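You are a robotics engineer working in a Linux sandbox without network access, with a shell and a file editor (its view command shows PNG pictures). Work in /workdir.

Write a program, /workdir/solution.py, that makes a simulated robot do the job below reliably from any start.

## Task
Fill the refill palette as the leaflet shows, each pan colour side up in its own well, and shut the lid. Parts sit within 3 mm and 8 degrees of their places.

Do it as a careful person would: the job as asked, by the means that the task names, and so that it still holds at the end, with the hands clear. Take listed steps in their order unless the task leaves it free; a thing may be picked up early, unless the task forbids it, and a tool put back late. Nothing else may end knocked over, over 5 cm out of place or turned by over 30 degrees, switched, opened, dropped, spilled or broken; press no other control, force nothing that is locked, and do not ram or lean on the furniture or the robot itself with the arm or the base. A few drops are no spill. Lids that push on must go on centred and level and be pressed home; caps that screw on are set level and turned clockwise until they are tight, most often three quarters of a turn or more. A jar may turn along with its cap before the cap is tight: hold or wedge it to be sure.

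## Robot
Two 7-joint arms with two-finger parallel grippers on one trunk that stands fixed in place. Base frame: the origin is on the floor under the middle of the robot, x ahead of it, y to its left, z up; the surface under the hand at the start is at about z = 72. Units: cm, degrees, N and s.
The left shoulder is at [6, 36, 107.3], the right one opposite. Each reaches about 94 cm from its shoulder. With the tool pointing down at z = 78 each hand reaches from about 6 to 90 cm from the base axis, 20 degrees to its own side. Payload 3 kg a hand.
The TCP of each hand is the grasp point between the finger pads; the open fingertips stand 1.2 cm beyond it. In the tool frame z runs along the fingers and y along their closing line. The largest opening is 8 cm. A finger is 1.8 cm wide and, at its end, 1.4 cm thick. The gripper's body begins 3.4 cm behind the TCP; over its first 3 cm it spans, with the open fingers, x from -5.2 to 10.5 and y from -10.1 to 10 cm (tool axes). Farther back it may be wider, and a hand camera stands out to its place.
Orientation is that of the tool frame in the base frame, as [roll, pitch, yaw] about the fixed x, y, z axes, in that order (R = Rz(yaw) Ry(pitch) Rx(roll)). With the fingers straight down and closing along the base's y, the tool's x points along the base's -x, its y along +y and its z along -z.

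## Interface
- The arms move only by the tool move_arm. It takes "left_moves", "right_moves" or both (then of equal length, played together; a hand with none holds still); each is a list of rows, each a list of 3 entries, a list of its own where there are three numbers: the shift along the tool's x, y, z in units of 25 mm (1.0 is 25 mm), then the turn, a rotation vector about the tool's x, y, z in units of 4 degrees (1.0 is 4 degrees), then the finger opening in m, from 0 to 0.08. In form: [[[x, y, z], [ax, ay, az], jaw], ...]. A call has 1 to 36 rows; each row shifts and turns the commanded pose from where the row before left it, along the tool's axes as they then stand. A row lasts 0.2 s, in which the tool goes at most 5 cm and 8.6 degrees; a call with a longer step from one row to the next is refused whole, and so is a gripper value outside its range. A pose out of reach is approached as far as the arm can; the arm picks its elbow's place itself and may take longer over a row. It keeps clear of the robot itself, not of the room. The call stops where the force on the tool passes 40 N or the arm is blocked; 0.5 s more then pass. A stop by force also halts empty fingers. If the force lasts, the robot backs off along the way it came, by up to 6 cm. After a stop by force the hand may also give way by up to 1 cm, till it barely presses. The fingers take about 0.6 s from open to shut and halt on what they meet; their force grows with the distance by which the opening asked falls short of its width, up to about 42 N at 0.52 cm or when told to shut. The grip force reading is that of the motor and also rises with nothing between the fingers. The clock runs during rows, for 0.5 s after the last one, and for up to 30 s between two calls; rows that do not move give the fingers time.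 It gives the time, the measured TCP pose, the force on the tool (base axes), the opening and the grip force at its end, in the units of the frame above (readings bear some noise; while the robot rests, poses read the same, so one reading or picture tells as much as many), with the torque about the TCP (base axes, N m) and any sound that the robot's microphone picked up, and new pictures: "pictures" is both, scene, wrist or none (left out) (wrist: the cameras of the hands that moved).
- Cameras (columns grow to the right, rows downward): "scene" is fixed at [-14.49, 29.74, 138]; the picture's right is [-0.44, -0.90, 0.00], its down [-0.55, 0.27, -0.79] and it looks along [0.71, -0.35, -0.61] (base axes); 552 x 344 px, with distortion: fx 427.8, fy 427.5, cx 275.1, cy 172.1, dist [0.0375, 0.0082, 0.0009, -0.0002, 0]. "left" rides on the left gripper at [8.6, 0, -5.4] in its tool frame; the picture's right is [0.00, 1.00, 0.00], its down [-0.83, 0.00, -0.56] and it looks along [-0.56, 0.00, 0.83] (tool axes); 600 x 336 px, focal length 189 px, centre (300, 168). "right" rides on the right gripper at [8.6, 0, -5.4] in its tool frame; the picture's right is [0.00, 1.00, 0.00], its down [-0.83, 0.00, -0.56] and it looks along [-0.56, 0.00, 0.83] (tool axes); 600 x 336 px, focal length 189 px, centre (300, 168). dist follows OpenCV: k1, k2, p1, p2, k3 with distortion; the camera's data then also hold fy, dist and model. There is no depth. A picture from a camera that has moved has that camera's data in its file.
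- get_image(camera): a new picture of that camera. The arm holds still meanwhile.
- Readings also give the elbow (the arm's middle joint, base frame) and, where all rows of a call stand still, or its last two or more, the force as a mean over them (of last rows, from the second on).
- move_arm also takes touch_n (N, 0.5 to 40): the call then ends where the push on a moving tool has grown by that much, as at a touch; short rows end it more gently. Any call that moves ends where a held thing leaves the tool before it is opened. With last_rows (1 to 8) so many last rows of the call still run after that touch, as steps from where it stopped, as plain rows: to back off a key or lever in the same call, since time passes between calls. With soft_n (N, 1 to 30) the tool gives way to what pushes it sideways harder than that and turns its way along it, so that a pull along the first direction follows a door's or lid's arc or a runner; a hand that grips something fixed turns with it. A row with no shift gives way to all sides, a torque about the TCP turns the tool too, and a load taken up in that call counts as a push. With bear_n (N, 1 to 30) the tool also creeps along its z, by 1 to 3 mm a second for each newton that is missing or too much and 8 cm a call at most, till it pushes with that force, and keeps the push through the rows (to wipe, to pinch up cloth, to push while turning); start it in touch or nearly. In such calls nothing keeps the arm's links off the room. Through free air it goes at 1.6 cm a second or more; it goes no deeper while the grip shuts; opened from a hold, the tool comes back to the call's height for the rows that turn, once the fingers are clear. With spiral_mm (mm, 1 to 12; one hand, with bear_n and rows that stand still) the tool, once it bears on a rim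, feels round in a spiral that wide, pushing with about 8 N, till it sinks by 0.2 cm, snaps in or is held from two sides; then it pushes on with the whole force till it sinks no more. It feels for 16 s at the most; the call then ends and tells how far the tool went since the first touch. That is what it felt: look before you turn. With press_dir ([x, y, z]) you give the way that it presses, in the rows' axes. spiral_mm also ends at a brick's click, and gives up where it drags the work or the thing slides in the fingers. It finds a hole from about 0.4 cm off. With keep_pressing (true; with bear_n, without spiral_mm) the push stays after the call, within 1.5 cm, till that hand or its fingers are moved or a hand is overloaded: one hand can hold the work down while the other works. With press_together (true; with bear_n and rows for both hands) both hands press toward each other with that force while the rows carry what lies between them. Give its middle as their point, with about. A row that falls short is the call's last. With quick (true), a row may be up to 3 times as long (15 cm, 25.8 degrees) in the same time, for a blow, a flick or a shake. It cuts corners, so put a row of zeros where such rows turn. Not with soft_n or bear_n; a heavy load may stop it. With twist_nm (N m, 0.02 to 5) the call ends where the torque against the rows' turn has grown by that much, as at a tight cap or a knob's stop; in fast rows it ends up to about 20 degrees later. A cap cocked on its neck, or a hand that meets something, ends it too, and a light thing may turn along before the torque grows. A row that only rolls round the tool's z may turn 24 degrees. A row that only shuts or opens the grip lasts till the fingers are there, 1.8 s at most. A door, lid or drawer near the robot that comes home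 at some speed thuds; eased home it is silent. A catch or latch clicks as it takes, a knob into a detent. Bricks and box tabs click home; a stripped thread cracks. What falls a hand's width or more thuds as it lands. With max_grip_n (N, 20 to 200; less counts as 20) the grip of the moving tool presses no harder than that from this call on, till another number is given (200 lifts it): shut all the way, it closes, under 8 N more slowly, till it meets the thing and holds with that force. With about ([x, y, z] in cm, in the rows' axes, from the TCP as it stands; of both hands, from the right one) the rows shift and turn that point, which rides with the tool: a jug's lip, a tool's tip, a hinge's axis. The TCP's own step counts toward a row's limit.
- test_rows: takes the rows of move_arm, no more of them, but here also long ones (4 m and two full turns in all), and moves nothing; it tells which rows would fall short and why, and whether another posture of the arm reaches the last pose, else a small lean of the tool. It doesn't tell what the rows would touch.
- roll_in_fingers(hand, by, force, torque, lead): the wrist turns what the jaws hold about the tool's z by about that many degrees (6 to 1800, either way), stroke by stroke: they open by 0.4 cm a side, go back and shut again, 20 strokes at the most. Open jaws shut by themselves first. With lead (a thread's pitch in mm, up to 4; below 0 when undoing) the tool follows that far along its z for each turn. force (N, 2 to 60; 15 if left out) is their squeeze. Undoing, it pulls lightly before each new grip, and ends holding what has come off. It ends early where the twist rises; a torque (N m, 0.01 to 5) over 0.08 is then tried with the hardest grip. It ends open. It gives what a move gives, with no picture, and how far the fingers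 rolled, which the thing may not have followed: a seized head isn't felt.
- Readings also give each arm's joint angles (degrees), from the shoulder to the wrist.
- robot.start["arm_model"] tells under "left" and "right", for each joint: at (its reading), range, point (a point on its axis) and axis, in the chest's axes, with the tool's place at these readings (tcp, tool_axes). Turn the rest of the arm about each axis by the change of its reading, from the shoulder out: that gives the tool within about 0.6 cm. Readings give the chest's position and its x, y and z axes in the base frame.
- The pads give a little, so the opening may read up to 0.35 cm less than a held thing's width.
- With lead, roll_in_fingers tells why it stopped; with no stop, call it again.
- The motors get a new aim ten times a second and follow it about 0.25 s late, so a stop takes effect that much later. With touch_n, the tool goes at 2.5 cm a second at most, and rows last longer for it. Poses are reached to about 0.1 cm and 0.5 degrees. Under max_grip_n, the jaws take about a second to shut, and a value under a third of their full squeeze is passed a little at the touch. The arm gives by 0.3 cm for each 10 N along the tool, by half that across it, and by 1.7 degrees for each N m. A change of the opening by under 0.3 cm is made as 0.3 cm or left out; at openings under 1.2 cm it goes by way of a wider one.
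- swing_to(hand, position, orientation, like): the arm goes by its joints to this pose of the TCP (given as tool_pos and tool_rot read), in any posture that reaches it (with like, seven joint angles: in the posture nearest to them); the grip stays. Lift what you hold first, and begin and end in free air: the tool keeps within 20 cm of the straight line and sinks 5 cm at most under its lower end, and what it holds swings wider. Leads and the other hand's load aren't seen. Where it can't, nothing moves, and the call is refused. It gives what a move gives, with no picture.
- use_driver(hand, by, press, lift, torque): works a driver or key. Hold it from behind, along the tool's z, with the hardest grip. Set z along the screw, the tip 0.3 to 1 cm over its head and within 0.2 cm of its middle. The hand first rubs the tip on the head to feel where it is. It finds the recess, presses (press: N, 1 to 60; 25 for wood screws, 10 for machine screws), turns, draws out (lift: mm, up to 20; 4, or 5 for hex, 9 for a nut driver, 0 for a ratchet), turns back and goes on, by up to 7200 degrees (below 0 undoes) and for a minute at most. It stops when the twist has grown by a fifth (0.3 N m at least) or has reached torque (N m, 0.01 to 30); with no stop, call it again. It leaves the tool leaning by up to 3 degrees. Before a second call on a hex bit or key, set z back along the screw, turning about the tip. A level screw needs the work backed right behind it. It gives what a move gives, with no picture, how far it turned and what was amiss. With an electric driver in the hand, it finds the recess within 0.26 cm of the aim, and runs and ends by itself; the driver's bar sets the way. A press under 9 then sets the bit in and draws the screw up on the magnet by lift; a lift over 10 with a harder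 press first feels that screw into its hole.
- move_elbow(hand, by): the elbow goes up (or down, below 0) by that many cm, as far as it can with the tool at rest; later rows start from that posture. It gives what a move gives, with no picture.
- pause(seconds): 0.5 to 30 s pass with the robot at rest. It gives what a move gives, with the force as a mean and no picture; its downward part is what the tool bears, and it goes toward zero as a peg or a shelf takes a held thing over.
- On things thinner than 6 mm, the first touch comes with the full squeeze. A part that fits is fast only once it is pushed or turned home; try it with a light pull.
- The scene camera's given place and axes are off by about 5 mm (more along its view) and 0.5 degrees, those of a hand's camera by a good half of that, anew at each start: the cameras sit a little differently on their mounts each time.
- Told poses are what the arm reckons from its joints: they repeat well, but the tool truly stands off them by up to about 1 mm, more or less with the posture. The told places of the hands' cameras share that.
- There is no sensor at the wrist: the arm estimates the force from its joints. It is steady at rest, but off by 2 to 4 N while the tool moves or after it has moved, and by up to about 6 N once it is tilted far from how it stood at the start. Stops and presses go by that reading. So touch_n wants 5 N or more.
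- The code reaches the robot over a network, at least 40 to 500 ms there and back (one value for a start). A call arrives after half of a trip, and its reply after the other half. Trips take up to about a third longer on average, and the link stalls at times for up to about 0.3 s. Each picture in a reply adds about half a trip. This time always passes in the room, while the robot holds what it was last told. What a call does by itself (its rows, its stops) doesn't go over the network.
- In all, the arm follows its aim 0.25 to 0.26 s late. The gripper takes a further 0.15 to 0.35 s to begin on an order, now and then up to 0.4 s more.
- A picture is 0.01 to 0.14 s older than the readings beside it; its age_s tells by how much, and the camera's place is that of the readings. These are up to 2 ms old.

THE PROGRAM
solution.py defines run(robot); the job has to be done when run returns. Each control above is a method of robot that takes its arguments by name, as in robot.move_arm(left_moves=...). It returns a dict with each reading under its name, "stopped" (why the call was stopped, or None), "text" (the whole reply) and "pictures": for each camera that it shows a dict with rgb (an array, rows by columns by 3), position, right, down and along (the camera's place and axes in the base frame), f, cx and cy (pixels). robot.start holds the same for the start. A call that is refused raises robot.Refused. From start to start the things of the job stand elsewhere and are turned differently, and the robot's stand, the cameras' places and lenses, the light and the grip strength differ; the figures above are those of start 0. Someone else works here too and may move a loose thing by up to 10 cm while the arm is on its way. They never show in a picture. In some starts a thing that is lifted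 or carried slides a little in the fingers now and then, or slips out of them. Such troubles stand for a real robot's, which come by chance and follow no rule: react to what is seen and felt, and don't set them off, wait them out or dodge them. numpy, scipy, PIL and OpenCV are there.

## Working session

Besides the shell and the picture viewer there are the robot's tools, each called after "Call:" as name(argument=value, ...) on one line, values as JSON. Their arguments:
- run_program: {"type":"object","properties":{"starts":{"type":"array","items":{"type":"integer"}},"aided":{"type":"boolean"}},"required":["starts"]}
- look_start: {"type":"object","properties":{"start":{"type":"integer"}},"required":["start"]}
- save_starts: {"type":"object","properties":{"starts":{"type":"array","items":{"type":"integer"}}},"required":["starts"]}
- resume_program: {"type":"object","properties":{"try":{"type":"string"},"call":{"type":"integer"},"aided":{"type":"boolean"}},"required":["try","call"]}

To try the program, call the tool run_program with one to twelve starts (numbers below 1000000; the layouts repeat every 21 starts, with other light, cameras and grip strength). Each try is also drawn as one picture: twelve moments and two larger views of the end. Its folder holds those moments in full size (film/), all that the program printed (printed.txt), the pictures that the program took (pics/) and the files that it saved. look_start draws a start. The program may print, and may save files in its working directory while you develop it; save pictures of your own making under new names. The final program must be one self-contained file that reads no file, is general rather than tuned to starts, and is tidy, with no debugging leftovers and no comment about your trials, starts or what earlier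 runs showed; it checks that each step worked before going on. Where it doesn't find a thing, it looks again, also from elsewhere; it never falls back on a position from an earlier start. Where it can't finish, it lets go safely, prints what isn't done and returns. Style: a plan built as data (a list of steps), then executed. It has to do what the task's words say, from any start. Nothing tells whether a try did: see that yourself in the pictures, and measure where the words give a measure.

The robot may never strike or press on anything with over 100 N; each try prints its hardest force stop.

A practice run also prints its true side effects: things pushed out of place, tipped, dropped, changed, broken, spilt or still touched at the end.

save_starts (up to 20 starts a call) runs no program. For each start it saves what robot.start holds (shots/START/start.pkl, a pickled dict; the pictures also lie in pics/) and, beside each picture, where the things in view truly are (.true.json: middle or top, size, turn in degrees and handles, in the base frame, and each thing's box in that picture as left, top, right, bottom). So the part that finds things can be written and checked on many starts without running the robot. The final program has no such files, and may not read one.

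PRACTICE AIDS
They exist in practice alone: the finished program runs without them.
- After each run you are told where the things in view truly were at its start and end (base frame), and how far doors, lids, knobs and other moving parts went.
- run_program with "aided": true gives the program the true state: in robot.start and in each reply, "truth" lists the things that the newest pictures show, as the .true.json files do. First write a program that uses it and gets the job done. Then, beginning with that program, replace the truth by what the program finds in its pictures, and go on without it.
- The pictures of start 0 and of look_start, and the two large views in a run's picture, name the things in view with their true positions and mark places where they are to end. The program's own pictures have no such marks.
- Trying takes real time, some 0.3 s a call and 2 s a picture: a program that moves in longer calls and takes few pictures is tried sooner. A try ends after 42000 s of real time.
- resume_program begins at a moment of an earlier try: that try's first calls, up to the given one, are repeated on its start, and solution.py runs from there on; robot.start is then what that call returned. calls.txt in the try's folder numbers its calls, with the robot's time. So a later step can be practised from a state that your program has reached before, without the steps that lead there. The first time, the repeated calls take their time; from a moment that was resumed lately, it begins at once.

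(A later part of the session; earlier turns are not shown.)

```bash
cd /workdir && cat src/p2.py
```

```text
# ---------------------------------------------------------------------- vision


class View:
    """A picture of a hand camera; `mount` is that camera's error on its bracket."""

    def __init__(self, picture, opening, mount):
        self.rgb = np.asarray(picture["rgb"], np.float32)
        self.focal = picture["f"]
        self.centre = np.array([picture["cx"], picture["cy"]]) - 0.5
        left, _, right = np.linalg.svd(np.array([picture[k] for k in ("right", "down", "along")]).T)
        self.told = np.array(picture["position"], float), left @ right
        self.remount(mount)
        self.shown = self.beside_fingers(opening)

    def remount(self, mount):
        position, axes = self.told
        self.position = position + axes @ mount[:3]
        self.axes = axes @ Rotation.from_rotvec(mount[3:], degrees=True).as_matrix()

    def beside_fingers(self, opening):
        """The pixels that the gripper does not cover."""
        shown = np.ones(self.rgb.shape[:2], np.uint8)
        for side in (-1, 1):
            for block in FINGER_BLOCKS:
                corners = np.array([[x, side * (opening / 2 + y), z] for x, y, z in block])
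                local = (corners - CAMERA) @ CAMERA_AXES
                pixels = local[:, :2] / local[:, 2:] * self.focal + self.centre
                cv2.fillConvexPoly(shown, cv2.convexHull(pixels.round().astype(np.int32)), 0)
        shown[int(0.92 * len(shown)):] = 0
        return shown

    def project(self, points):
        local = (points - self.position) @ self.axes
        return local[..., :2] / np.maximum(local[..., 2:], 1e-3) * self.focal + self.centre

    def ray(self, pixels):
        local = np.concatenate([(pixels - self.centre) / self.focal, np.ones_like(pixels[..., :1])], -1)
        return unit(local @ self.axes.T)

    def colours(self, points):
        """The colours at a grid of points; NaN where the picture does not show them."""
        pixels = np.clip(self.project(points), -9, 9999).astype(np.float32)
        found = cv2.remap(self.rgb, pixels, None, cv2.INTER_CUBIC, borderMode=cv2.BORDER_REPLICATE)
        found[cv2.remap(self.shown, pixels, None, cv2.INTER_NEAREST) == 0] = np.nan
        return found

    def shows(self, point):
        return bool(np.isfinite(self.colours(np.reshape(point[:3], (1, 1, 3)))).all())

    def without(self, boxes):
        """The same view, less all that lies on or behind these boxes."""
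        view = copy.copy(self)
        rays = self.ray(np.dstack(np.indices(self.shown.shape, float)[::-1]))
        for box in boxes:
            start, along = (self.position - box.middle) @ box.axes, rays @ box.axes + 1e-9
            first, second = ((side * (box.half + 0.25) - start) / along for side in (-1, 1))
            enter, leave = np.minimum(first, second).max(-1), np.maximum(first, second).min(-1)
            view.shown = view.shown & (leave < np.maximum(enter, 0))
        return view


def grid(half, step):
    """A grid of (x, y) about the origin; x runs along the columns and y along the rows."""
    xs, ys = (np.arange(-round(h / step), round(h / step) + 1) * step for h in half)
    return np.stack(np.meshgrid(xs, ys), -1)


def median(values, axis=0):
    """The median of what is not NaN."""
    ordered = np.sort(values, axis)
    count = np.isfinite(values).sum(axis, keepdims=True)
    low, high = (np.take_along_axis(ordered, k // 2, axis) for k in (np.maximum(count - 1, 0), count))
    return ((low + high) / 2).squeeze(axis)


def mosaic(views, points):
    return median(np.array([view.colours(points) for view in views]))


def logs(colours):
    return np.log(np.maximum(colours, 0) + 15.0)


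def chroma(colours):
    red, green, blue = np.moveaxis(logs(colours), -1, 0)
    return np.stack([red - green, (red + green) / 2 - blue], -1)


def peaks(score, spacing, least):
    """Rows and columns of the local maxima, the best first."""
    rows, columns = np.nonzero((score >= ndimage.maximum_filter(score, spacing)) & (score > least))
    order = np.argsort(-score[rows, columns])
    return list(zip(rows[order], columns[order]))


def step_edge(strips):
    """How much the colour changes along each strip."""
    return np.linalg.norm(ndimage.gaussian_filter1d(logs(strips), 2.0, axis=1, order=1), axis=-1) * 10


def bright_edge(strips):
    """How much each strip brightens outward."""
    return ndimage.gaussian_filter1d(np.sqrt(np.abs(strips.mean(-1))), 2.0, axis=1, order=1) * 2


def bright_rim(strips):
    """How much each place of a strip outshines its two sides."""
    return -ndimage.gaussian_filter1d(np.sqrt(np.abs(strips.mean(-1))), 2.5, axis=1, order=2) * 10


def fit_outline(view, spot, half, circular, response, reach=0.5, swing=6.0):
    """Move an outline from `spot` onto the picture's edges, in the spot's plane.

    Returns the new spot, the share of the worst side that lies on an edge, and
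    by how much the outline had to grow.
    """
    points, normals = outline(half, circular)
    lever = np.radians(points[:, 0] * normals[:, 1] - points[:, 1] * normals[:, 0])
    effect = np.c_[normals, lever, np.ones(len(points))]
    index = np.arange(len(points))
    spot, step = np.array(spot, float), 0.02
    for span, turn in ((reach, swing), (0.1, 0.0)):
        offsets = np.arange(-span - 0.5, span + 0.5, step)
        strips = points[:, None] + normals[:, None] * offsets[:, None]
        strength = np.maximum(np.nan_to_num(response(view.colours(to_world(spot, strips)))), 0)
        shifts = np.linspace(-span, span, 2 * int(span / 0.08) + 1)
        turns = np.linspace(-turn, turn, 2 * int(turn * half[0] / 5) + 1)
        trials = np.stack(np.meshgrid(shifts, shifts, turns, [0.0]), -1).reshape(-1, 4)
        where = np.clip(np.round((trials @ effect.T - offsets[0]) / step), 8, len(offsets) - 9).astype(int)
        support = ndimage.uniform_filter1d(strength / (strength + 0.4), 3, axis=1)[index, where]
        window = where[support.sum(1).argmax()][:, None] + np.arange(-6, 7)
        top = window[index, strength[index[:, None], window].argmax(1)]
        before, peak, after = (strength[index, top + k] for k in (-1, 0, 1))
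        edge = (peak > 0.08) & (peak >= before) & (peak >= after)
        found = offsets[top] + step * (after - before) / (2 * np.maximum(2 * peak - before - after, 1e-6))
        trust = edge * peak / (peak + 0.2)
        weight = trust
        for _ in range(5):
            change = np.linalg.solve((effect.T * weight) @ effect + np.diag([0.01, 0.01, 1e-5, 0.05]),
                                     effect.T @ (weight * found))
            miss = found - effect @ change
            weight = trust / (1 + (miss / 0.03) ** 2)
        spot = np.array([*to_world(spot, change[:2]), spot[3] + change[2]])
    return spot, (edge & (np.abs(miss) < 0.06)).reshape(4, -1).mean(1).min(), change[3]


def spot_palette(views, middle, half, yaws, filled):
    """The palette's rough spot within `half` of `middle`, and how well its pattern of colours fits there."""
    step, border = 0.25, 52
    field = grid(np.add(half, border * step), step) + middle[:2]
    picture = chroma(mosaic(views, np.dstack([field, np.full(field.shape[:2], FLOOR + len(filled) / len(WELLS))])))
    picture = np.where(np.isnan(picture), chroma(TRAY_COLOUR), picture).astype(np.float32)
    picture = cv2.GaussianBlur(picture, (0, 0), 1.5)
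    local = grid((border * step,) * 2, step)
    pattern = np.zeros(local.shape, np.float32)
    for well in CHIPPED:
        size = well.shape.half[0] if well in filled else well.shape.chip
        pattern[np.abs(local - well.place).max(-1) < size] = chroma(np.array(well.colour)) - chroma(TRAY_COLOUR)
    pattern = cv2.GaussianBlur(pattern, (0, 0), 1.5)
    tray = (np.abs(local) < TRAY - 0.7).all(-1).astype(np.float32)
    inner = np.s_[border:-border, border:-border]
    best = None, -np.inf
    for yaw in yaws:
        turn = cv2.getRotationMatrix2D((border, border), -float(yaw), 1)
        mask, wanted = (cv2.warpAffine(image, turn, tray.shape) for image in (tray / tray.sum(), pattern))
        wanted -= (wanted * mask[..., None]).sum((0, 1))
        match = sum(cv2.filter2D(picture[..., k], -1, wanted[..., k] * mask) for k in (0, 1))
        spread = cv2.filter2D((picture ** 2).sum(-1), -1, mask) - (cv2.filter2D(picture, -1, mask) ** 2).sum(-1)
        score = (match / np.sqrt((np.abs(spread) + 1e-3) * ((wanted ** 2).sum(-1) * mask).sum()))[inner]
        at = np.unravel_index(score.argmax(), score.shape)
        if score[at] > best[1]:
            best = np.array([*field[inner][at], FLOOR, yaw]), float(score[at])
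    return best


def sight_chips(view, palette, wells, reach):
    """(well, pixel) for the middle of each of these wells' chips that shows clearly."""
    sightings = []
    for well in wells:
        guess = spot_in(palette, well.place, FLOOR)
        if not well.shape.chip or not view.shows(guess):
            continue
        spot, quality, growth = fit_outline(view, guess, (well.shape.chip,) * 2, False, step_edge, reach, 0.0)
        if quality > 0.6 and abs(growth) < 0.08:
            sightings.append((well, view.project(spot[:3])))
    return sightings


def calibrate(views, palette, mount, filled):
    """The palette's spot and the camera's mount that best explain the chips in these views."""
    empty = [well for well in CHIPPED if well not in filled]
    guesses = [spot_palette([view], palette, (1.5, 1.5), palette[3] + np.arange(-3, 4), filled)[0] for view in views]
    for reach in (0.4, 0.2):
        seen = [(view, sight_chips(view, guess, empty, reach)) for view, guess in zip(views, guesses)]
        seen = [(view, np.array([w.place for w, _ in chips]), np.array([p for _, p in chips]))
                for view, chips in seen if len(chips) >= 4]
        if len(seen) < 2:
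            return None

        def misses(guess):
            spot, sags = np.array([guess[0], guess[1], FLOOR, guess[2]]), guess[9:].reshape(-1, 3)
            for view in views:
                view.remount(guess[3:9])
            return np.concatenate([(view.project(to_world(spot, places) + sag) - pixels).ravel() / 0.15
                                   for (view, places, pixels), sag in zip(seen, sags)]
                                  + [guess[3:9] / 0.3, guess[9:] / 0.03])

        fit = least_squares(misses, np.r_[palette[[0, 1, 3]], mount, np.zeros(3 * len(seen))], loss="soft_l1")
        error = np.median(np.abs(misses(fit.x)))
        palette, mount = np.array([fit.x[0], fit.x[1], FLOOR, fit.x[2]]), fit.x[3:9]
        guesses = [palette] * len(views)
        log('cal', [len(s[1]) for s in seen], error, palette, mount, np.abs(fit.x[9:]).max())  #DBG
    return (palette, mount) if error < 2 else None


def tray_light(views, palette):
    """The light's colour, as the camera renders it on the tray."""
    places = [[(x, y) for x in (-8.2, -4.1, 0, 4.1, 8.2) for y in (3.2, -0.7)]]
    light = median(mosaic(views, to_world(at_height(palette, DECK), places))[0]) / TRAY_COLOUR
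    return light / light.mean()


@dataclass(eq=False)
class Find:
    """Something that looks like a part."""
    shape: Shape
    spot: np.ndarray
    score: float
    colour: np.ndarray    # as it would look in the tray's light

    def mismatch(self, colour):
        colour = np.asarray(colour, float)
        hue = np.linalg.norm(chroma(self.colour) - chroma(colour))
        return float(np.hypot(hue, 0.7 * (logs(self.colour) - logs(colour)).mean()))


def search_parts(views, middle, half, light, base=TABLE, shapes=(SQUARE, ROUND, STICK)):
    """Everything with a part's outline and a plain face that lies on the height `base`."""
    step, border = 0.15, 24
    field = grid(np.add(half, border * step), step) + middle[:2]
    picture = mosaic(views, np.dstack([field, np.full(field.shape[:2], base + 0.95)])) / light
    tones = logs(picture).astype(np.float32)
    dx, dy = (np.nan_to_num(ndimage.gaussian_filter(tones, (0.7, 0.7, 0), order=order))
              for order in ((0, 1, 0), (1, 0, 0)))
    slopes = [np.linalg.norm(dx * np.cos(a) + dy * np.sin(a), axis=-1) for a in np.arange(12) * np.pi / 12]
    slopes = [(slope / (slope + 0.08)).astype(np.float32) for slope in slopes]
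    edges = [cv2.dilate(slopes[k] - 0.6 * slopes[k - 6], np.ones((2, 2))) for k in range(12)]
    busy = np.where(np.isnan(tones[..., 0]), 1, np.maximum(slopes[0], slopes[6]))
    rows, columns = np.array(busy.shape) - 2 * border

    def shifted(image, point):
        column, row = np.round(point / step).astype(int) + border
        return image[row:row + rows, column:column + columns]

    finds = []
    for shape in shapes:
        points, normals = (part[1::3] for part in outline(shape.face, shape is ROUND))
        inside = np.unique(points * [0.5, 0.0 if shape is STICK else 0.5], axis=0)
        yaws = np.arange(0, shape.period or 1, 5 if shape is STICK else 10)
        scores = []
        for yaw in yaws:
            turn = turned("z", yaw)[:2, :2].T
            bins = np.round((np.degrees(np.arctan2(normals[:, 1], normals[:, 0])) + yaw) / 15).astype(int) % 12
            sides = np.array([shifted(edges[k], point) for k, point in zip(bins, points @ turn)])
            sides = sides.reshape(4, -1, rows, columns).mean(1)
            plain = np.mean([shifted(busy, point) for point in inside @ turn], 0)
            scores.append(0.5 * sides.mean(0) + 0.5 * sides.min(0) - (0.2 if shape is STICK else 0.5) * plain)
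        best = np.max(scores, 0)
        for row, column in peaks(best, 15, 0.1)[:60]:
            yaw = yaws[np.argmax([score[row, column] for score in scores])]
            spot = np.array([*field[row + border, column + border], base + shape.height, yaw])
            around = outline(np.add(shape.half, 1.1), shape is not STICK)[0]
            face, table = (median(mosaic(views, to_world(spot, part[None]))[0]) / light for part in (inside, around))
            if base == TABLE and not chroma(table)[0] > 0.08:
                continue
            shade = table.mean() / TRAY_COLOUR.mean() / (TABLE_SHADE if base == TABLE else 1.0)
            if shape is STICK:
                tips = mosaic(views, to_world(spot, [[(x, 0, -0.2) for x in (-3.6, 3.6)]]))[0] / light
                if not (tips.mean(1) > max(0.9 * table.mean(), 1.5 * face.mean())).all():
                    continue
                face = face * shade * np.mean(STICK_COLOUR) / face.mean()
            if np.isfinite(shade * face.sum()):
                finds.append(Find(shape, spot, float(best[row, column]), face / shade))
    return finds


def find_lid(views, palette):
    """The lid's angle, from the green of its frame; None where the frame does not show."""
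    along = np.linspace(0, 1, 24)[:, None]
    x, y = TRAY[0] - 0.2, 0.2 - LID_LENGTH
    bars = np.vstack([np.add(a, along * np.subtract(b, a)) for a, b in (
        ((-x, y), (x, y)), ((-x, y / 3), (-x, y)), ((x, y / 3), (x, y)))])
    frame = np.vstack([np.c_[bars, np.full(len(bars), depth)] for depth in (0.15, 0.45, 0.75)])
    angles = np.arange(-4, 135, 0.5)
    hinge, axes = lid_frame(palette, angles)
    hues = chroma(np.concatenate([view.colours(hinge + frame @ axes.transpose(0, 2, 1)) for view in views], 1))
    green = np.clip(-hues[..., 0] / 0.2, 0, 1)
    score = np.nansum(green, 1) / (np.isfinite(green).sum(1) + 20)
    if score.max() < 0.4:
        return None
    weight = np.maximum(score - 0.8 * score.max(), 0) * (np.abs(angles - angles[score.argmax()]) < 6)
    return float(angles @ weight / weight.sum())


def find_leaflet(views, light, palette):
    """The spot of the leaflet's foot, where pale paper rises from the ruddy table; None without one."""
    edge = LEAFLET_WIDTH / 2
    rim = np.array([(x, 0, 0, -1) for x in np.linspace(1 - edge, edge - 1, 16)]
                   + [(side * edge, y, side, 0) for side in (-1, 1) for y in (2, 5, 8, 11, 14)])

    def contrast(feet, gap):
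        tones = []
        for side in (-1, 1):
            local = np.c_[rim[:, :2] + side * gap * rim[:, 2:], np.zeros(len(rim))]
            points = feet[:, None, :3] + local @ leaflet_axes(feet[:, 3]).transpose(0, 2, 1)
            tones.append(np.array([np.clip(chroma(view.colours(points) / light)[..., 0], 0.09, 0.17)
                                   for view in views]))
        step = np.nan_to_num(median((tones[1] - tones[0]) / 0.08))
        return np.where(rim[:, 2] == 0, 1.0, 0.7) @ step.T / len(rim)

    def printed(foot):
        """How well the views agree on what is printed on the sheet."""
        sheet = foot[:3] + (grid((edge - 2, 8), 0.4) + (0, 10)) @ leaflet_axes(foot[3]).T[:2]
        inks = [chroma(view.colours(sheet)).reshape(-1, 2) for view in views]
        inks = np.array([np.nan_to_num(ink - median(ink)).ravel() for ink in inks])
        agreement = inks @ inks.T
        return (agreement.sum() - agreement.trace()) / (agreement.trace() + 50)

    trials = np.array([(*(palette[:2] + shift), TABLE, np.degrees(np.arctan2(shift[1], shift[0])) - 90 + turn)
                       for shift in grid((54, 54), 3.0).reshape(-1, 2) if 12 < np.hypot(*shift) < 54
                       for turn in range(-60, 61, 10)])
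    feet = []
    for foot in trials[np.argsort(-contrast(trials, 2.5))[:400]]:
        if len(feet) < 14 and all(apart(foot, other) > 8 for other in feet):
            feet.append(foot)
    feet = np.array(feet)
    nudges = np.array([(x, y, 0, 2 * t) for x in (-1, 0, 1) for y in (-1, 0, 1) for t in (-1, 0, 1)])
    for size in np.repeat([2.0, 1.0, 0.5, 0.25], 3):
        trials = feet[:, None] + nudges * size
        scores = contrast(trials.reshape(-1, 4), size).reshape(len(feet), -1)
        feet = trials[np.arange(len(feet)), scores.argmax(1)]
    scores = contrast(feet, 0.8) * np.clip([printed(foot) for foot in feet], 0, 1)
    return feet[scores.argmax()] if scores.max() > 0.15 else None


def find_clutter(views, light, known):
    """Boxes around strongly coloured things that stand on the table, other than the `known` boxes."""
    step = 0.5
    field = grid((45, 55), step) + (65, 5)
    table = median(chroma(mosaic(views, np.dstack([field, np.full(field.shape[:2], TABLE)])) / light).reshape(-1, 2))
    boxes = []
    for z in TABLE + np.arange(1.2, 17, 1.5):
        points = np.dstack([field, np.full(field.shape[:2], z)])
        hues = np.array([chroma(view.colours(points) / light) - table for view in views])
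        shown = np.isfinite(hues[..., 0])
        odd = shown & ndimage.maximum_filter((hues > 0.2).any(-1), (1, 3, 3))
        solid = odd.sum(0) >= np.maximum(3, 0.85 * shown.sum(0))
        for box in known:
            solid &= box.distance(points * [1, 1, 0] + [0, 0, TABLE]) > 1.0
        labels, count = ndimage.label(solid)
        for label in range(1, count + 1):
            cells = field[labels == label].astype(np.float32)
            if len(cells) >= 3:
                (x, y), size, yaw = cv2.minAreaRect(cells)
                boxes.append(Box.standing(np.array([x, y, z + 1.5, yaw]), np.array(size) / 2 + 0.2))
    return boxes


def assign_parts(finds, wells):
    """For each well the find that is its part, where there is a likely one."""
    kept = []
    for find in sorted(finds, key=lambda find: -find.score):
        plausible = min(find.mismatch(well.colour) for well in WELLS if well.shape is find.shape) < 0.6
        if plausible and all(apart(find.spot, other.spot) > 1.9 for other in kept):
            kept.append(find)
    cost = np.full((len(wells), len(kept) + len(wells)), 0.3)
    cost[:, :len(kept)] = [[find.mismatch(well.colour) - find.score if find.shape is well.shape else 9
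                            for find in kept] for well in wells]
    return {wells[i]: kept[j] for i, j in zip(*linear_sum_assignment(cost)) if j < len(kept)}


def fit_part(view, shape, spot, reach=0.4):
    """A part's exact spot, starting from a rough one; None if its outline is not there."""
    response = bright_edge if shape is STICK else bright_rim
    found, quality, growth = fit_outline(view, spot, shape.face, shape is ROUND, response, reach,
                                         8.0 if shape.period else 0.0)
    log('fit', shape.name, found, to_local(spot, found)[:2], found[3] - spot[3], quality, growth)  #DBG
    return found if quality > 0.45 and abs(growth) < 0.15 else None


def fit_palette(view, palette, wells, focus):
    """The palette's spot as this view shows it, truest near the well `focus`; None if its chips are not there."""
    chips = sight_chips(view, palette, wells, 0.5)
    expected = [w for w in wells if w.shape.chip and view.shows(spot_in(palette, w.place, FLOOR))]
    if not chips or len(chips) < 0.4 * len(expected):
        return None
    places, pixels = np.array([w.place for w, _ in chips]), np.array([pixel for _, pixel in chips])
    weights = 1 / (0.1 + 0.02 * np.linalg.norm(places - focus.place, axis=1, keepdims=True))

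    def misses(spot):
        return np.r_[((view.project(to_world(spot, places)) - pixels) * weights).ravel(),
                     (spot - at_height(palette, FLOOR)) / (1.0, 1.0, 0.04, 1.0)]

    fit = least_squares(misses, palette, loss="soft_l1")
    log('palette', fit.x, fit.x - palette, len(chips), len(expected), focus in [w for w, _ in chips], np.abs(fit.fun[:-4]).mean())  #DBG
    return fit.x if np.median(np.abs(fit.fun[:-4])) < 3 else None
```

```bash
cd /workdir && cat src/p3.py src/p4.py src/p5.py
```

```text
# -------------------------------------------------------------- the arm's room
#
# A pose of a hand is (x, y, z, heading, tilt): the TCP, the heading of the side
# that bears the camera, and how far that side is raised.


def tool_axes(poses):
    poses = np.asarray(poses, float)
    return turned("z", poses[..., 3]) @ np.diag([1.0, -1, -1]) @ turned("y", poses[..., 4])


def rods(*parts):
    """Balls (x, y, z, radius) along rods that are given as (end, end, radius)."""
    balls = []
    for a, b, radius in parts:
        count = int(np.ceil(np.linalg.norm(np.subtract(b, a)) / max(radius, 0.9))) + 1
        balls += [(*point, radius) for point in np.linspace(a, b, count)]
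    return np.array(balls)


HAND_BALLS = rods(
    ((0, -8.2, -5.5), (0, 8.2, -5.5), 2.1), ((0, -8.2, -8.2), (0, 8.2, -8.2), 2.1),
    *[((x, y, -4.3), (x, y, -9.4), 1.0) for x in (-1.2, 1.2) for y in (-9.3, 9.3)],
    *[((-4.6, -1.2, z), (-4.6, 1.2, z), 0.65) for z in (-4.8, -6.0, -7.2)],
    ((2, 0, -7), (8, 0, -6.6), 1.3), ((9.4, -0.4, -6.3), (9.4, 0.4, -6.3), 1.9),
    ((0, 0, -13), (0, 0, -23), 4.7), ((-3, 3, -13.2), (-4.4, 4.4, -13.2), 2.9))
FINGER_BALLS = rods(*[((x, y, 0.85), (x, y, -0.8), 0.35) for x in (-0.55, 0.55) for y in (0.35, 1.1)],
                    ((0, 1.0, -1.4), (0, 1.7, -3.0), 1.0))


class Arm:
    """What an arm reaches and where its links are, with the elbow up."""

    def __init__(self, name, start):
        model = start["arm_model"][name]
        joints = np.array(model["point"], float)
        self.name = name
        self.side = 1 if name == "left" else -1
        self.shoulder = joints[0] + start["chest position"]
        self.upper, self.lower, _ = np.linalg.norm(joints[[3, 4, 6]] - joints[[0, 3, 4]], axis=1)
        across = np.cross(model["axis"][5], model["axis"][6])
        self.offset = abs((joints[6] - joints[4]) @ across)
        self.stem = abs((model["tcp"] - joints[4]) @ model["axis"][6])
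        self.crook = np.arccos(abs(unit(joints[4] - joints[3]) @ model["axis"][4]))
        self.roll_range = model["range"][6]
        self.rest = np.array([34.0, self.side * 35.0, 114.0, 180.0, 0.0])

    def links(self, poses, axes):
        """Balls along the wrist and the forearm, and by how many degrees (or the like) each pose is within reach."""
        down = axes[..., 2]
        knuckle = poses[:, :3] - self.stem * down
        level = unit((knuckle - self.shoulder) * [1, 1, 0])
        forearm = unit(level + [0, 0, -0.3])
        for _ in range(4):
            outward = unit(forearm - (forearm * down).sum(-1, keepdims=True) * down)
            wrist = knuckle - self.offset * outward
            span = np.linalg.norm(wrist - self.shoulder, axis=-1, keepdims=True)
            line = (wrist - self.shoulder) / span
            bend = self.crook + np.arccos(np.clip(
                (self.lower ** 2 + span ** 2 - self.upper ** 2) / (2 * self.lower * span), -1, 1))
            forearm = line * np.cos(bend) - unit([0, 0, 1] - line * line[:, 2:]) * np.sin(bend)
        expected = poses[:, 3] - 180 - np.degrees(np.arctan2(level[:, 1], level[:, 0]))
        roll = np.degrees(np.arctan2(-(outward * axes[..., 1]).sum(-1), -(outward * axes[..., 0]).sum(-1)))
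        roll = self.side * (expected + wrap(roll - expected))
        pitch = np.degrees(np.arccos((forearm * down).sum(-1)))
        slack = np.min([roll - self.roll_range[0] - 10, self.roll_range[1] - 10 - roll, pitch - 18, 160 - pitch,
                        (self.upper + self.lower - 0.8 - span[:, 0]) * 8, (span[:, 0] - 27) * 4,
                        ((outward * level).sum(-1) - 0.3) * 100], 0)
        centres = []
        for twist in np.radians([-20, 0, 20]):   # the elbow may stand a little to one side
            out = outward * np.cos(twist) + np.cross(outward, down) * np.sin(twist)
            wrist, bulge = knuckle - self.offset * out, np.cross(out, down)
            centres += [wrist + k * bulge for k in (0, 4, 8)] + [wrist + 4 * out]
            centres += [wrist - k * forearm + max(0, 7 - k / 4) * bulge for k in (6, 12, 18, 24, 30)]
        self.expected_roll = roll  #DBG
        return np.stack(centres, 1), 5.2, slack

    def check(self, poses, boxes, opening, load=()):
        """For each pose the clearance to the boxes, and the slack of the joints; a pose with none is out of reach."""
        poses = np.atleast_2d(poses)
        fingers = FINGER_BALLS + [0, opening / 2, 0, -0.35]   # the camera guides the fingers closely
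        balls = np.vstack([HAND_BALLS, fingers, fingers * [1, -1, 1, 1], np.reshape(load, (-1, 4))])
        axes = tool_axes(poses)
        links, thickness, slack = self.links(poses, axes)
        centres = np.concatenate([poses[:, None, :3] + balls[:, :3] @ axes.transpose(0, 2, 1), links], 1)
        radii = np.r_[balls[:, 3], np.full(links.shape[1], thickness)]
        low, high = (centres - radii[:, None]).min(1), (centres + radii[:, None]).max(1)
        body = np.r_[:len(HAND_BALLS), len(balls):len(radii)]
        room = np.minimum((centres[:, body, 2] - radii[body]).min(1) - TABLE, 5.0)
        for box in boxes:
            extent = np.abs(box.axes) @ box.half + 5.0
            near = (slack > 0) & (low < box.middle + extent).all(1) & (high > box.middle - extent).all(1)
            if near.any():
                room[near] = np.minimum(room[near], (box.distance(centres[near]) - radii).min(1))
        return np.where(slack > 0, room, -9.0), slack


def effort(a, b):
    """How far it is from pose to pose, with turns counted as the hand's ends feel them."""
    change = np.asarray(b) - a
    return np.linalg.norm(change[..., :3], axis=-1) + 0.2 * np.linalg.norm(change[..., 3:], axis=-1)


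def between(a, b, step):
    return np.linspace(a, b, int(np.ceil(effort(a, b) / step)) + 1)


def find_way(room, start, goal, carry_height=None):
    """Poses that lead from start to goal, with `room(poses)` left all along; None if there are none.

    With a carry height, the way keeps to it where it can, so that what slips out has no far way to fall.
    """
    dice = np.random.default_rng(0)
    ends = np.array([start, goal], float)
    end_room = room(ends)
    for count, margin in ((0, 1.5), (240, 1.5), (500, 0.7)):
        nodes = ends[dice.integers(2, size=count)]
        share = dice.random((count, 1))
        mixed = dice.random(count) < 0.5
        nodes[mixed] = (ends[0] + share * (ends[1] - ends[0]))[mixed]
        nodes[:, :2] += dice.normal(size=(count, 2)) * dice.choice([0, 4, 10, 18], (count, 1))
        nodes[:, 2] = np.minimum(nodes[:, 2] + dice.choice([0, 0, 0, 3, 8, 16, 24], count), 116)
        nodes[:, 3] += dice.normal(size=count) * dice.choice([0, 0, 40], count)
        nodes = np.vstack([ends, nodes[room(nodes) > margin + 0.3]] if count else [ends])
        need = np.r_[np.minimum(margin, end_room - 0.25), np.full(len(nodes) - 2, margin)]
        cost = effort(nodes[:, None], nodes[None]) + 4.0
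        if carry_height is not None:
            rise = np.maximum(nodes[:, 2] - carry_height, 0)
            cost *= 1 + (rise[:, None] + rise[None]) / 6
        clear = set()
        for _ in range(500):
            previous = dijkstra(cost, indices=1, return_predecessors=True)[1]
            if previous[0] < 0:
                break
            way = [0]
            while way[-1] != 1:
                way.append(previous[way[-1]])
            for i, j in zip(way, way[1:]):
                if (i, j) not in clear and room(between(nodes[i], nodes[j], 1.2)).min() < min(need[i], need[j]):
                    cost[i, j] = cost[j, i] = 0
                    break
                clear.add((i, j))
            else:
                return list(nodes[way[1:]])
    return None

# ---------------------------------------------------------------------- grasps

HOVER = 3.7        # height of a carried part's hand over its grasp
BITE = 0.42        # how far the fingers reach down a part that goes into a well
FETCH_BITE = 0.72  # the same for a part that is only moved on the table
ROOM = 0.55        # the least clearance at a grasp


@dataclass(frozen=True)
class Grip:
    """How the fingers sit on a part."""
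    tilt: float
    shift: float    # of the TCP toward the camera's side
    bite: float

    def poses(self, tops, headings):
        """The hand's poses on a part whose top's middle is at `tops`."""
        tops, heading = np.broadcast_arrays(np.asarray(tops, float)[..., :3], np.asarray(headings, float)[..., None])
        heading, tilt = heading[..., 0], np.radians(self.tilt)
        tcp = tops + turned("z", heading) @ [self.shift, 0, 1.2 * np.cos(tilt) + 0.9 * abs(np.sin(tilt)) - self.bite]
        return np.concatenate([tcp, heading[..., None], np.full_like(heading, self.tilt)[..., None]], -1)

    def load(self, shape):
        """Balls, in the tool's frame, around a part that is held like this."""
        x, y = np.subtract(shape.half, 0.4)
        balls = rods(*[((-x, side * y, -0.5), (x, side * y, -0.5), 0.5) for side in (-1, 1)])
        pose = self.poses(np.zeros(3), 0)
        return np.c_[(balls[:, :3] - pose[:3]) @ tool_axes(pose), balls[:, 3]]


@dataclass
class Move:
    """One way to take a part and bring it somewhere."""
    cost: float
    hand: Arm
    grip: Grip
    skew: float       # of the jaws against the part's sides
    source: np.ndarray
    target: np.ndarray


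SEATING_GRIPS = [Grip(tilt, shift, BITE) for tilt, shift in (
    (0, 0), (0, 0.4), (-4, 0.4), (-8, 0.4), (-6, 0), (6, 0), (12, 0))]
FETCH_GRIPS = [Grip(tilt, 0, FETCH_BITE) for tilt in (0, -10, -18, 10, 20, 28, 35, 42, 50, 58)]


def raised(poses, by=HOVER):
    return poses + np.array([0, 0, by, 0, 0])


def headings_on(period, yaw):
    """All headings that differ from the yaw by whole periods; without a period, every 15 degrees."""
    period = period or 15.0
    return np.arange(yaw % period - 180, 420, period)


def opening_for(shape, skew=0.0):
    """How wide the jaws come down around a part."""
    skew = np.radians(abs(skew))
    return 2 * (shape.half[1] * np.cos(skew) + min(shape.half[0], 1.3) * np.sin(skew)) + 1.1


def grasp_costs(arm, poses, boxes, opening):
    """What speaks against coming straight down to each pose; infinite where it cannot be done."""
    room, slack = arm.check(poses, boxes, opening)
    for lift in (HOVER / 2, HOVER):
        usable = room > ROOM
        if usable.any():
            above = arm.check(raised(poses[usable], lift), boxes, opening)
            room[usable], slack[usable] = np.minimum((room[usable], slack[usable]), above)
    return np.where(room > ROOM, 6 / np.clip(room, ROOM, 2.5) + np.maximum(15 - slack, 0) / 4, np.inf)

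# ------------------------------------------------------------------- the hands


class Trouble(Exception):
    """A step did not go as planned."""


class Slipped(Trouble):
    """The part has left the fingers."""


class Hand(Arm):
    """One arm of the robot, with its gripper and its camera."""

    def __init__(self, name, robot):
        super().__init__(name, robot.start)
        self.robot = robot
        self.mount = np.zeros(6)
        self.calibrated = False
        self.jaw = 8.0
        self.load = ()
        self.note(robot.start)

    def note(self, reading):
        self.reading = reading
        self.axes = Rotation.from_euler("xyz", reading[f"{self.name}_tool_rot"], degrees=True).as_matrix()
        self.width = reading[f"{self.name}_width"]
        tcp = np.array(reading[f"{self.name}_tool_pos"], float)
        outward = np.degrees(np.arctan2(*(tcp - self.shoulder)[1::-1]))
        about = 180 + outward + self.side * reading[f"{self.name}_joint angles"][6]
        heading = np.degrees(np.arctan2(self.axes[0, 1], -self.axes[1, 1]))
        self.pose = np.array([*tcp, about + wrap(heading - about), np.degrees(np.arcsin(self.axes[2, 0]))])

    def play(self, poses, **options):
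        """Go through poses that lie one row apart. Returns why the arm stopped, if it did."""
        tcps = np.vstack([self.pose, *poses])[:, :3]
        axes = np.concatenate([self.axes[None], tool_axes(poses)])
        shifts = np.einsum("nij,ni->nj", axes[:-1], np.diff(tcps, axis=0)) / 2.5
        turns = Rotation.from_matrix(axes[:-1].transpose(0, 2, 1) @ axes[1:]).as_rotvec(degrees=True) / 4
        rows = [[shift, turn, self.jaw / 100] for shift, turn in zip(shifts.tolist(), turns.tolist())]
        for first in range(0, len(rows), 36):
            self.note(self.robot.move_arm(**{f"{self.name}_moves": rows[first:first + 36]}, **options))
            if self.reading["stopped"]:
                break
        log('play', self.name, len(rows), self.pose, 'err', self.pose - poses[-1], self.width, self.reading[self.name + '_wrist_force'], self.reading['stopped'], 't', self.reading['time_s'], self.reading[self.name + '_joint angles'], 'twist', self.links(self.pose[None], self.axes[None]) and self.reading[self.name + '_joint angles'][6] - self.expected_roll[0])  #DBG
        return self.reading["stopped"]

    def straight(self, goal, step=1.0, **options):
        return self.play(np.vstack([between(self.pose, goal, step)[1:-1], goal]), **options)

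    def expect_free(self, stopped):
        if len(self.load) and (self.width < 0.4 or "left the tool" in (stopped or "")):
            raise Slipped("the part slipped out")
        if stopped:
            raise Trouble(f"the {self.name} hand was stopped: {stopped}")

    def settle(self, goal, tolerance):
        """Take out what friction in the joints has left over."""
        for _ in range(4):
            if effort(self.pose, goal) < tolerance:
                break
            self.expect_free(self.straight(goal))

    def travel(self, goal, boxes, opening=None):
        """Go to a pose around the boxes, slowly where they are near."""
        widest = self.width if opening is None else max(self.width, opening)

        def room(poses):
            return self.check(poses, boxes, widest, self.load)[0]

        way = find_way(room, self.pose, goal, min(self.pose[2], goal[2]) if len(self.load) else None)
        if way is None:
            raise Trouble(f"the {self.name} hand finds no way")
        log('way', np.array(way).round(1).tolist())  #DBG
        poses = []
        for a, b in zip([self.pose] + way, way):
            fine = between(a, b, 0.2)
            pace = np.clip(1.5 * ndimage.minimum_filter1d(room(fine), 41), 1.0, 3.0 if len(self.load) else 4.2)
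            rows = np.maximum(effort(a, b) / pace, np.abs(b - a)[3:].sum() / 7.5)
            clock = np.r_[0, np.cumsum(rows[1:] / (len(fine) - 1))] if len(fine) > 1 else np.zeros(1)
            shares = np.interp(np.linspace(0, clock[-1], int(clock[-1]) + 2), clock, np.linspace(0, 1, len(fine)))
            poses += [a + share * (b - a) for share in shares[1:]] + [b]
        if opening is not None:
            self.jaw = opening
        self.expect_free(self.play(np.array(poses)))
        self.settle(goal, 0.5)
        if effort(self.pose, goal) > 1.0:
            raise Trouble(f"the {self.name} hand fell short")

    def set_jaws(self, opening):
        """Open or shut the fingers and wait for them; 0 grips gently."""
        self.jaw = opening
        for _ in range(3):
            before = self.width
            self.note(self.robot.move_arm(**{f"{self.name}_moves": [[[0, 0, 0], [0, 0, 0], opening / 100]] * 4},
                                          max_grip_n=20))
            log('jaws', opening, self.width, self.reading[self.name + '_grasp_force'], self.reading['stopped'], self.pose)  #DBG
            if abs(self.width - opening) < 0.15 or abs(self.width - before) < 0.03:
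                break

    def look(self, spare=0.0):
        """A new view; `spare` uncovers that much more between the fingers."""
        picture = self.robot.get_image(camera=self.name)["pictures"][self.name]
        return View(picture, self.width + spare, self.mount)

    def from_world(self, spot):
        """A level thing's spot relative to the hand."""
        return np.r_[(spot[:3] - self.pose[:3]) @ self.axes, spot[3] - self.pose[3]]

    def to_world(self, held):
        return np.r_[self.pose[:3] + self.axes @ held[:3], held[3] + self.pose[3]]


def looking(target, headings, tilt, distance):
    """Poses whose camera has the target at that distance, in the free part of its picture."""
    poses = np.array([(0, 0, 0, heading, tilt) for heading in headings], float)
    poses[:, :3] = target[:3] - tool_axes(poses) @ (CAMERA + distance * unit(CAMERA_AXES @ [0, -0.15, 1]))
    return poses
```

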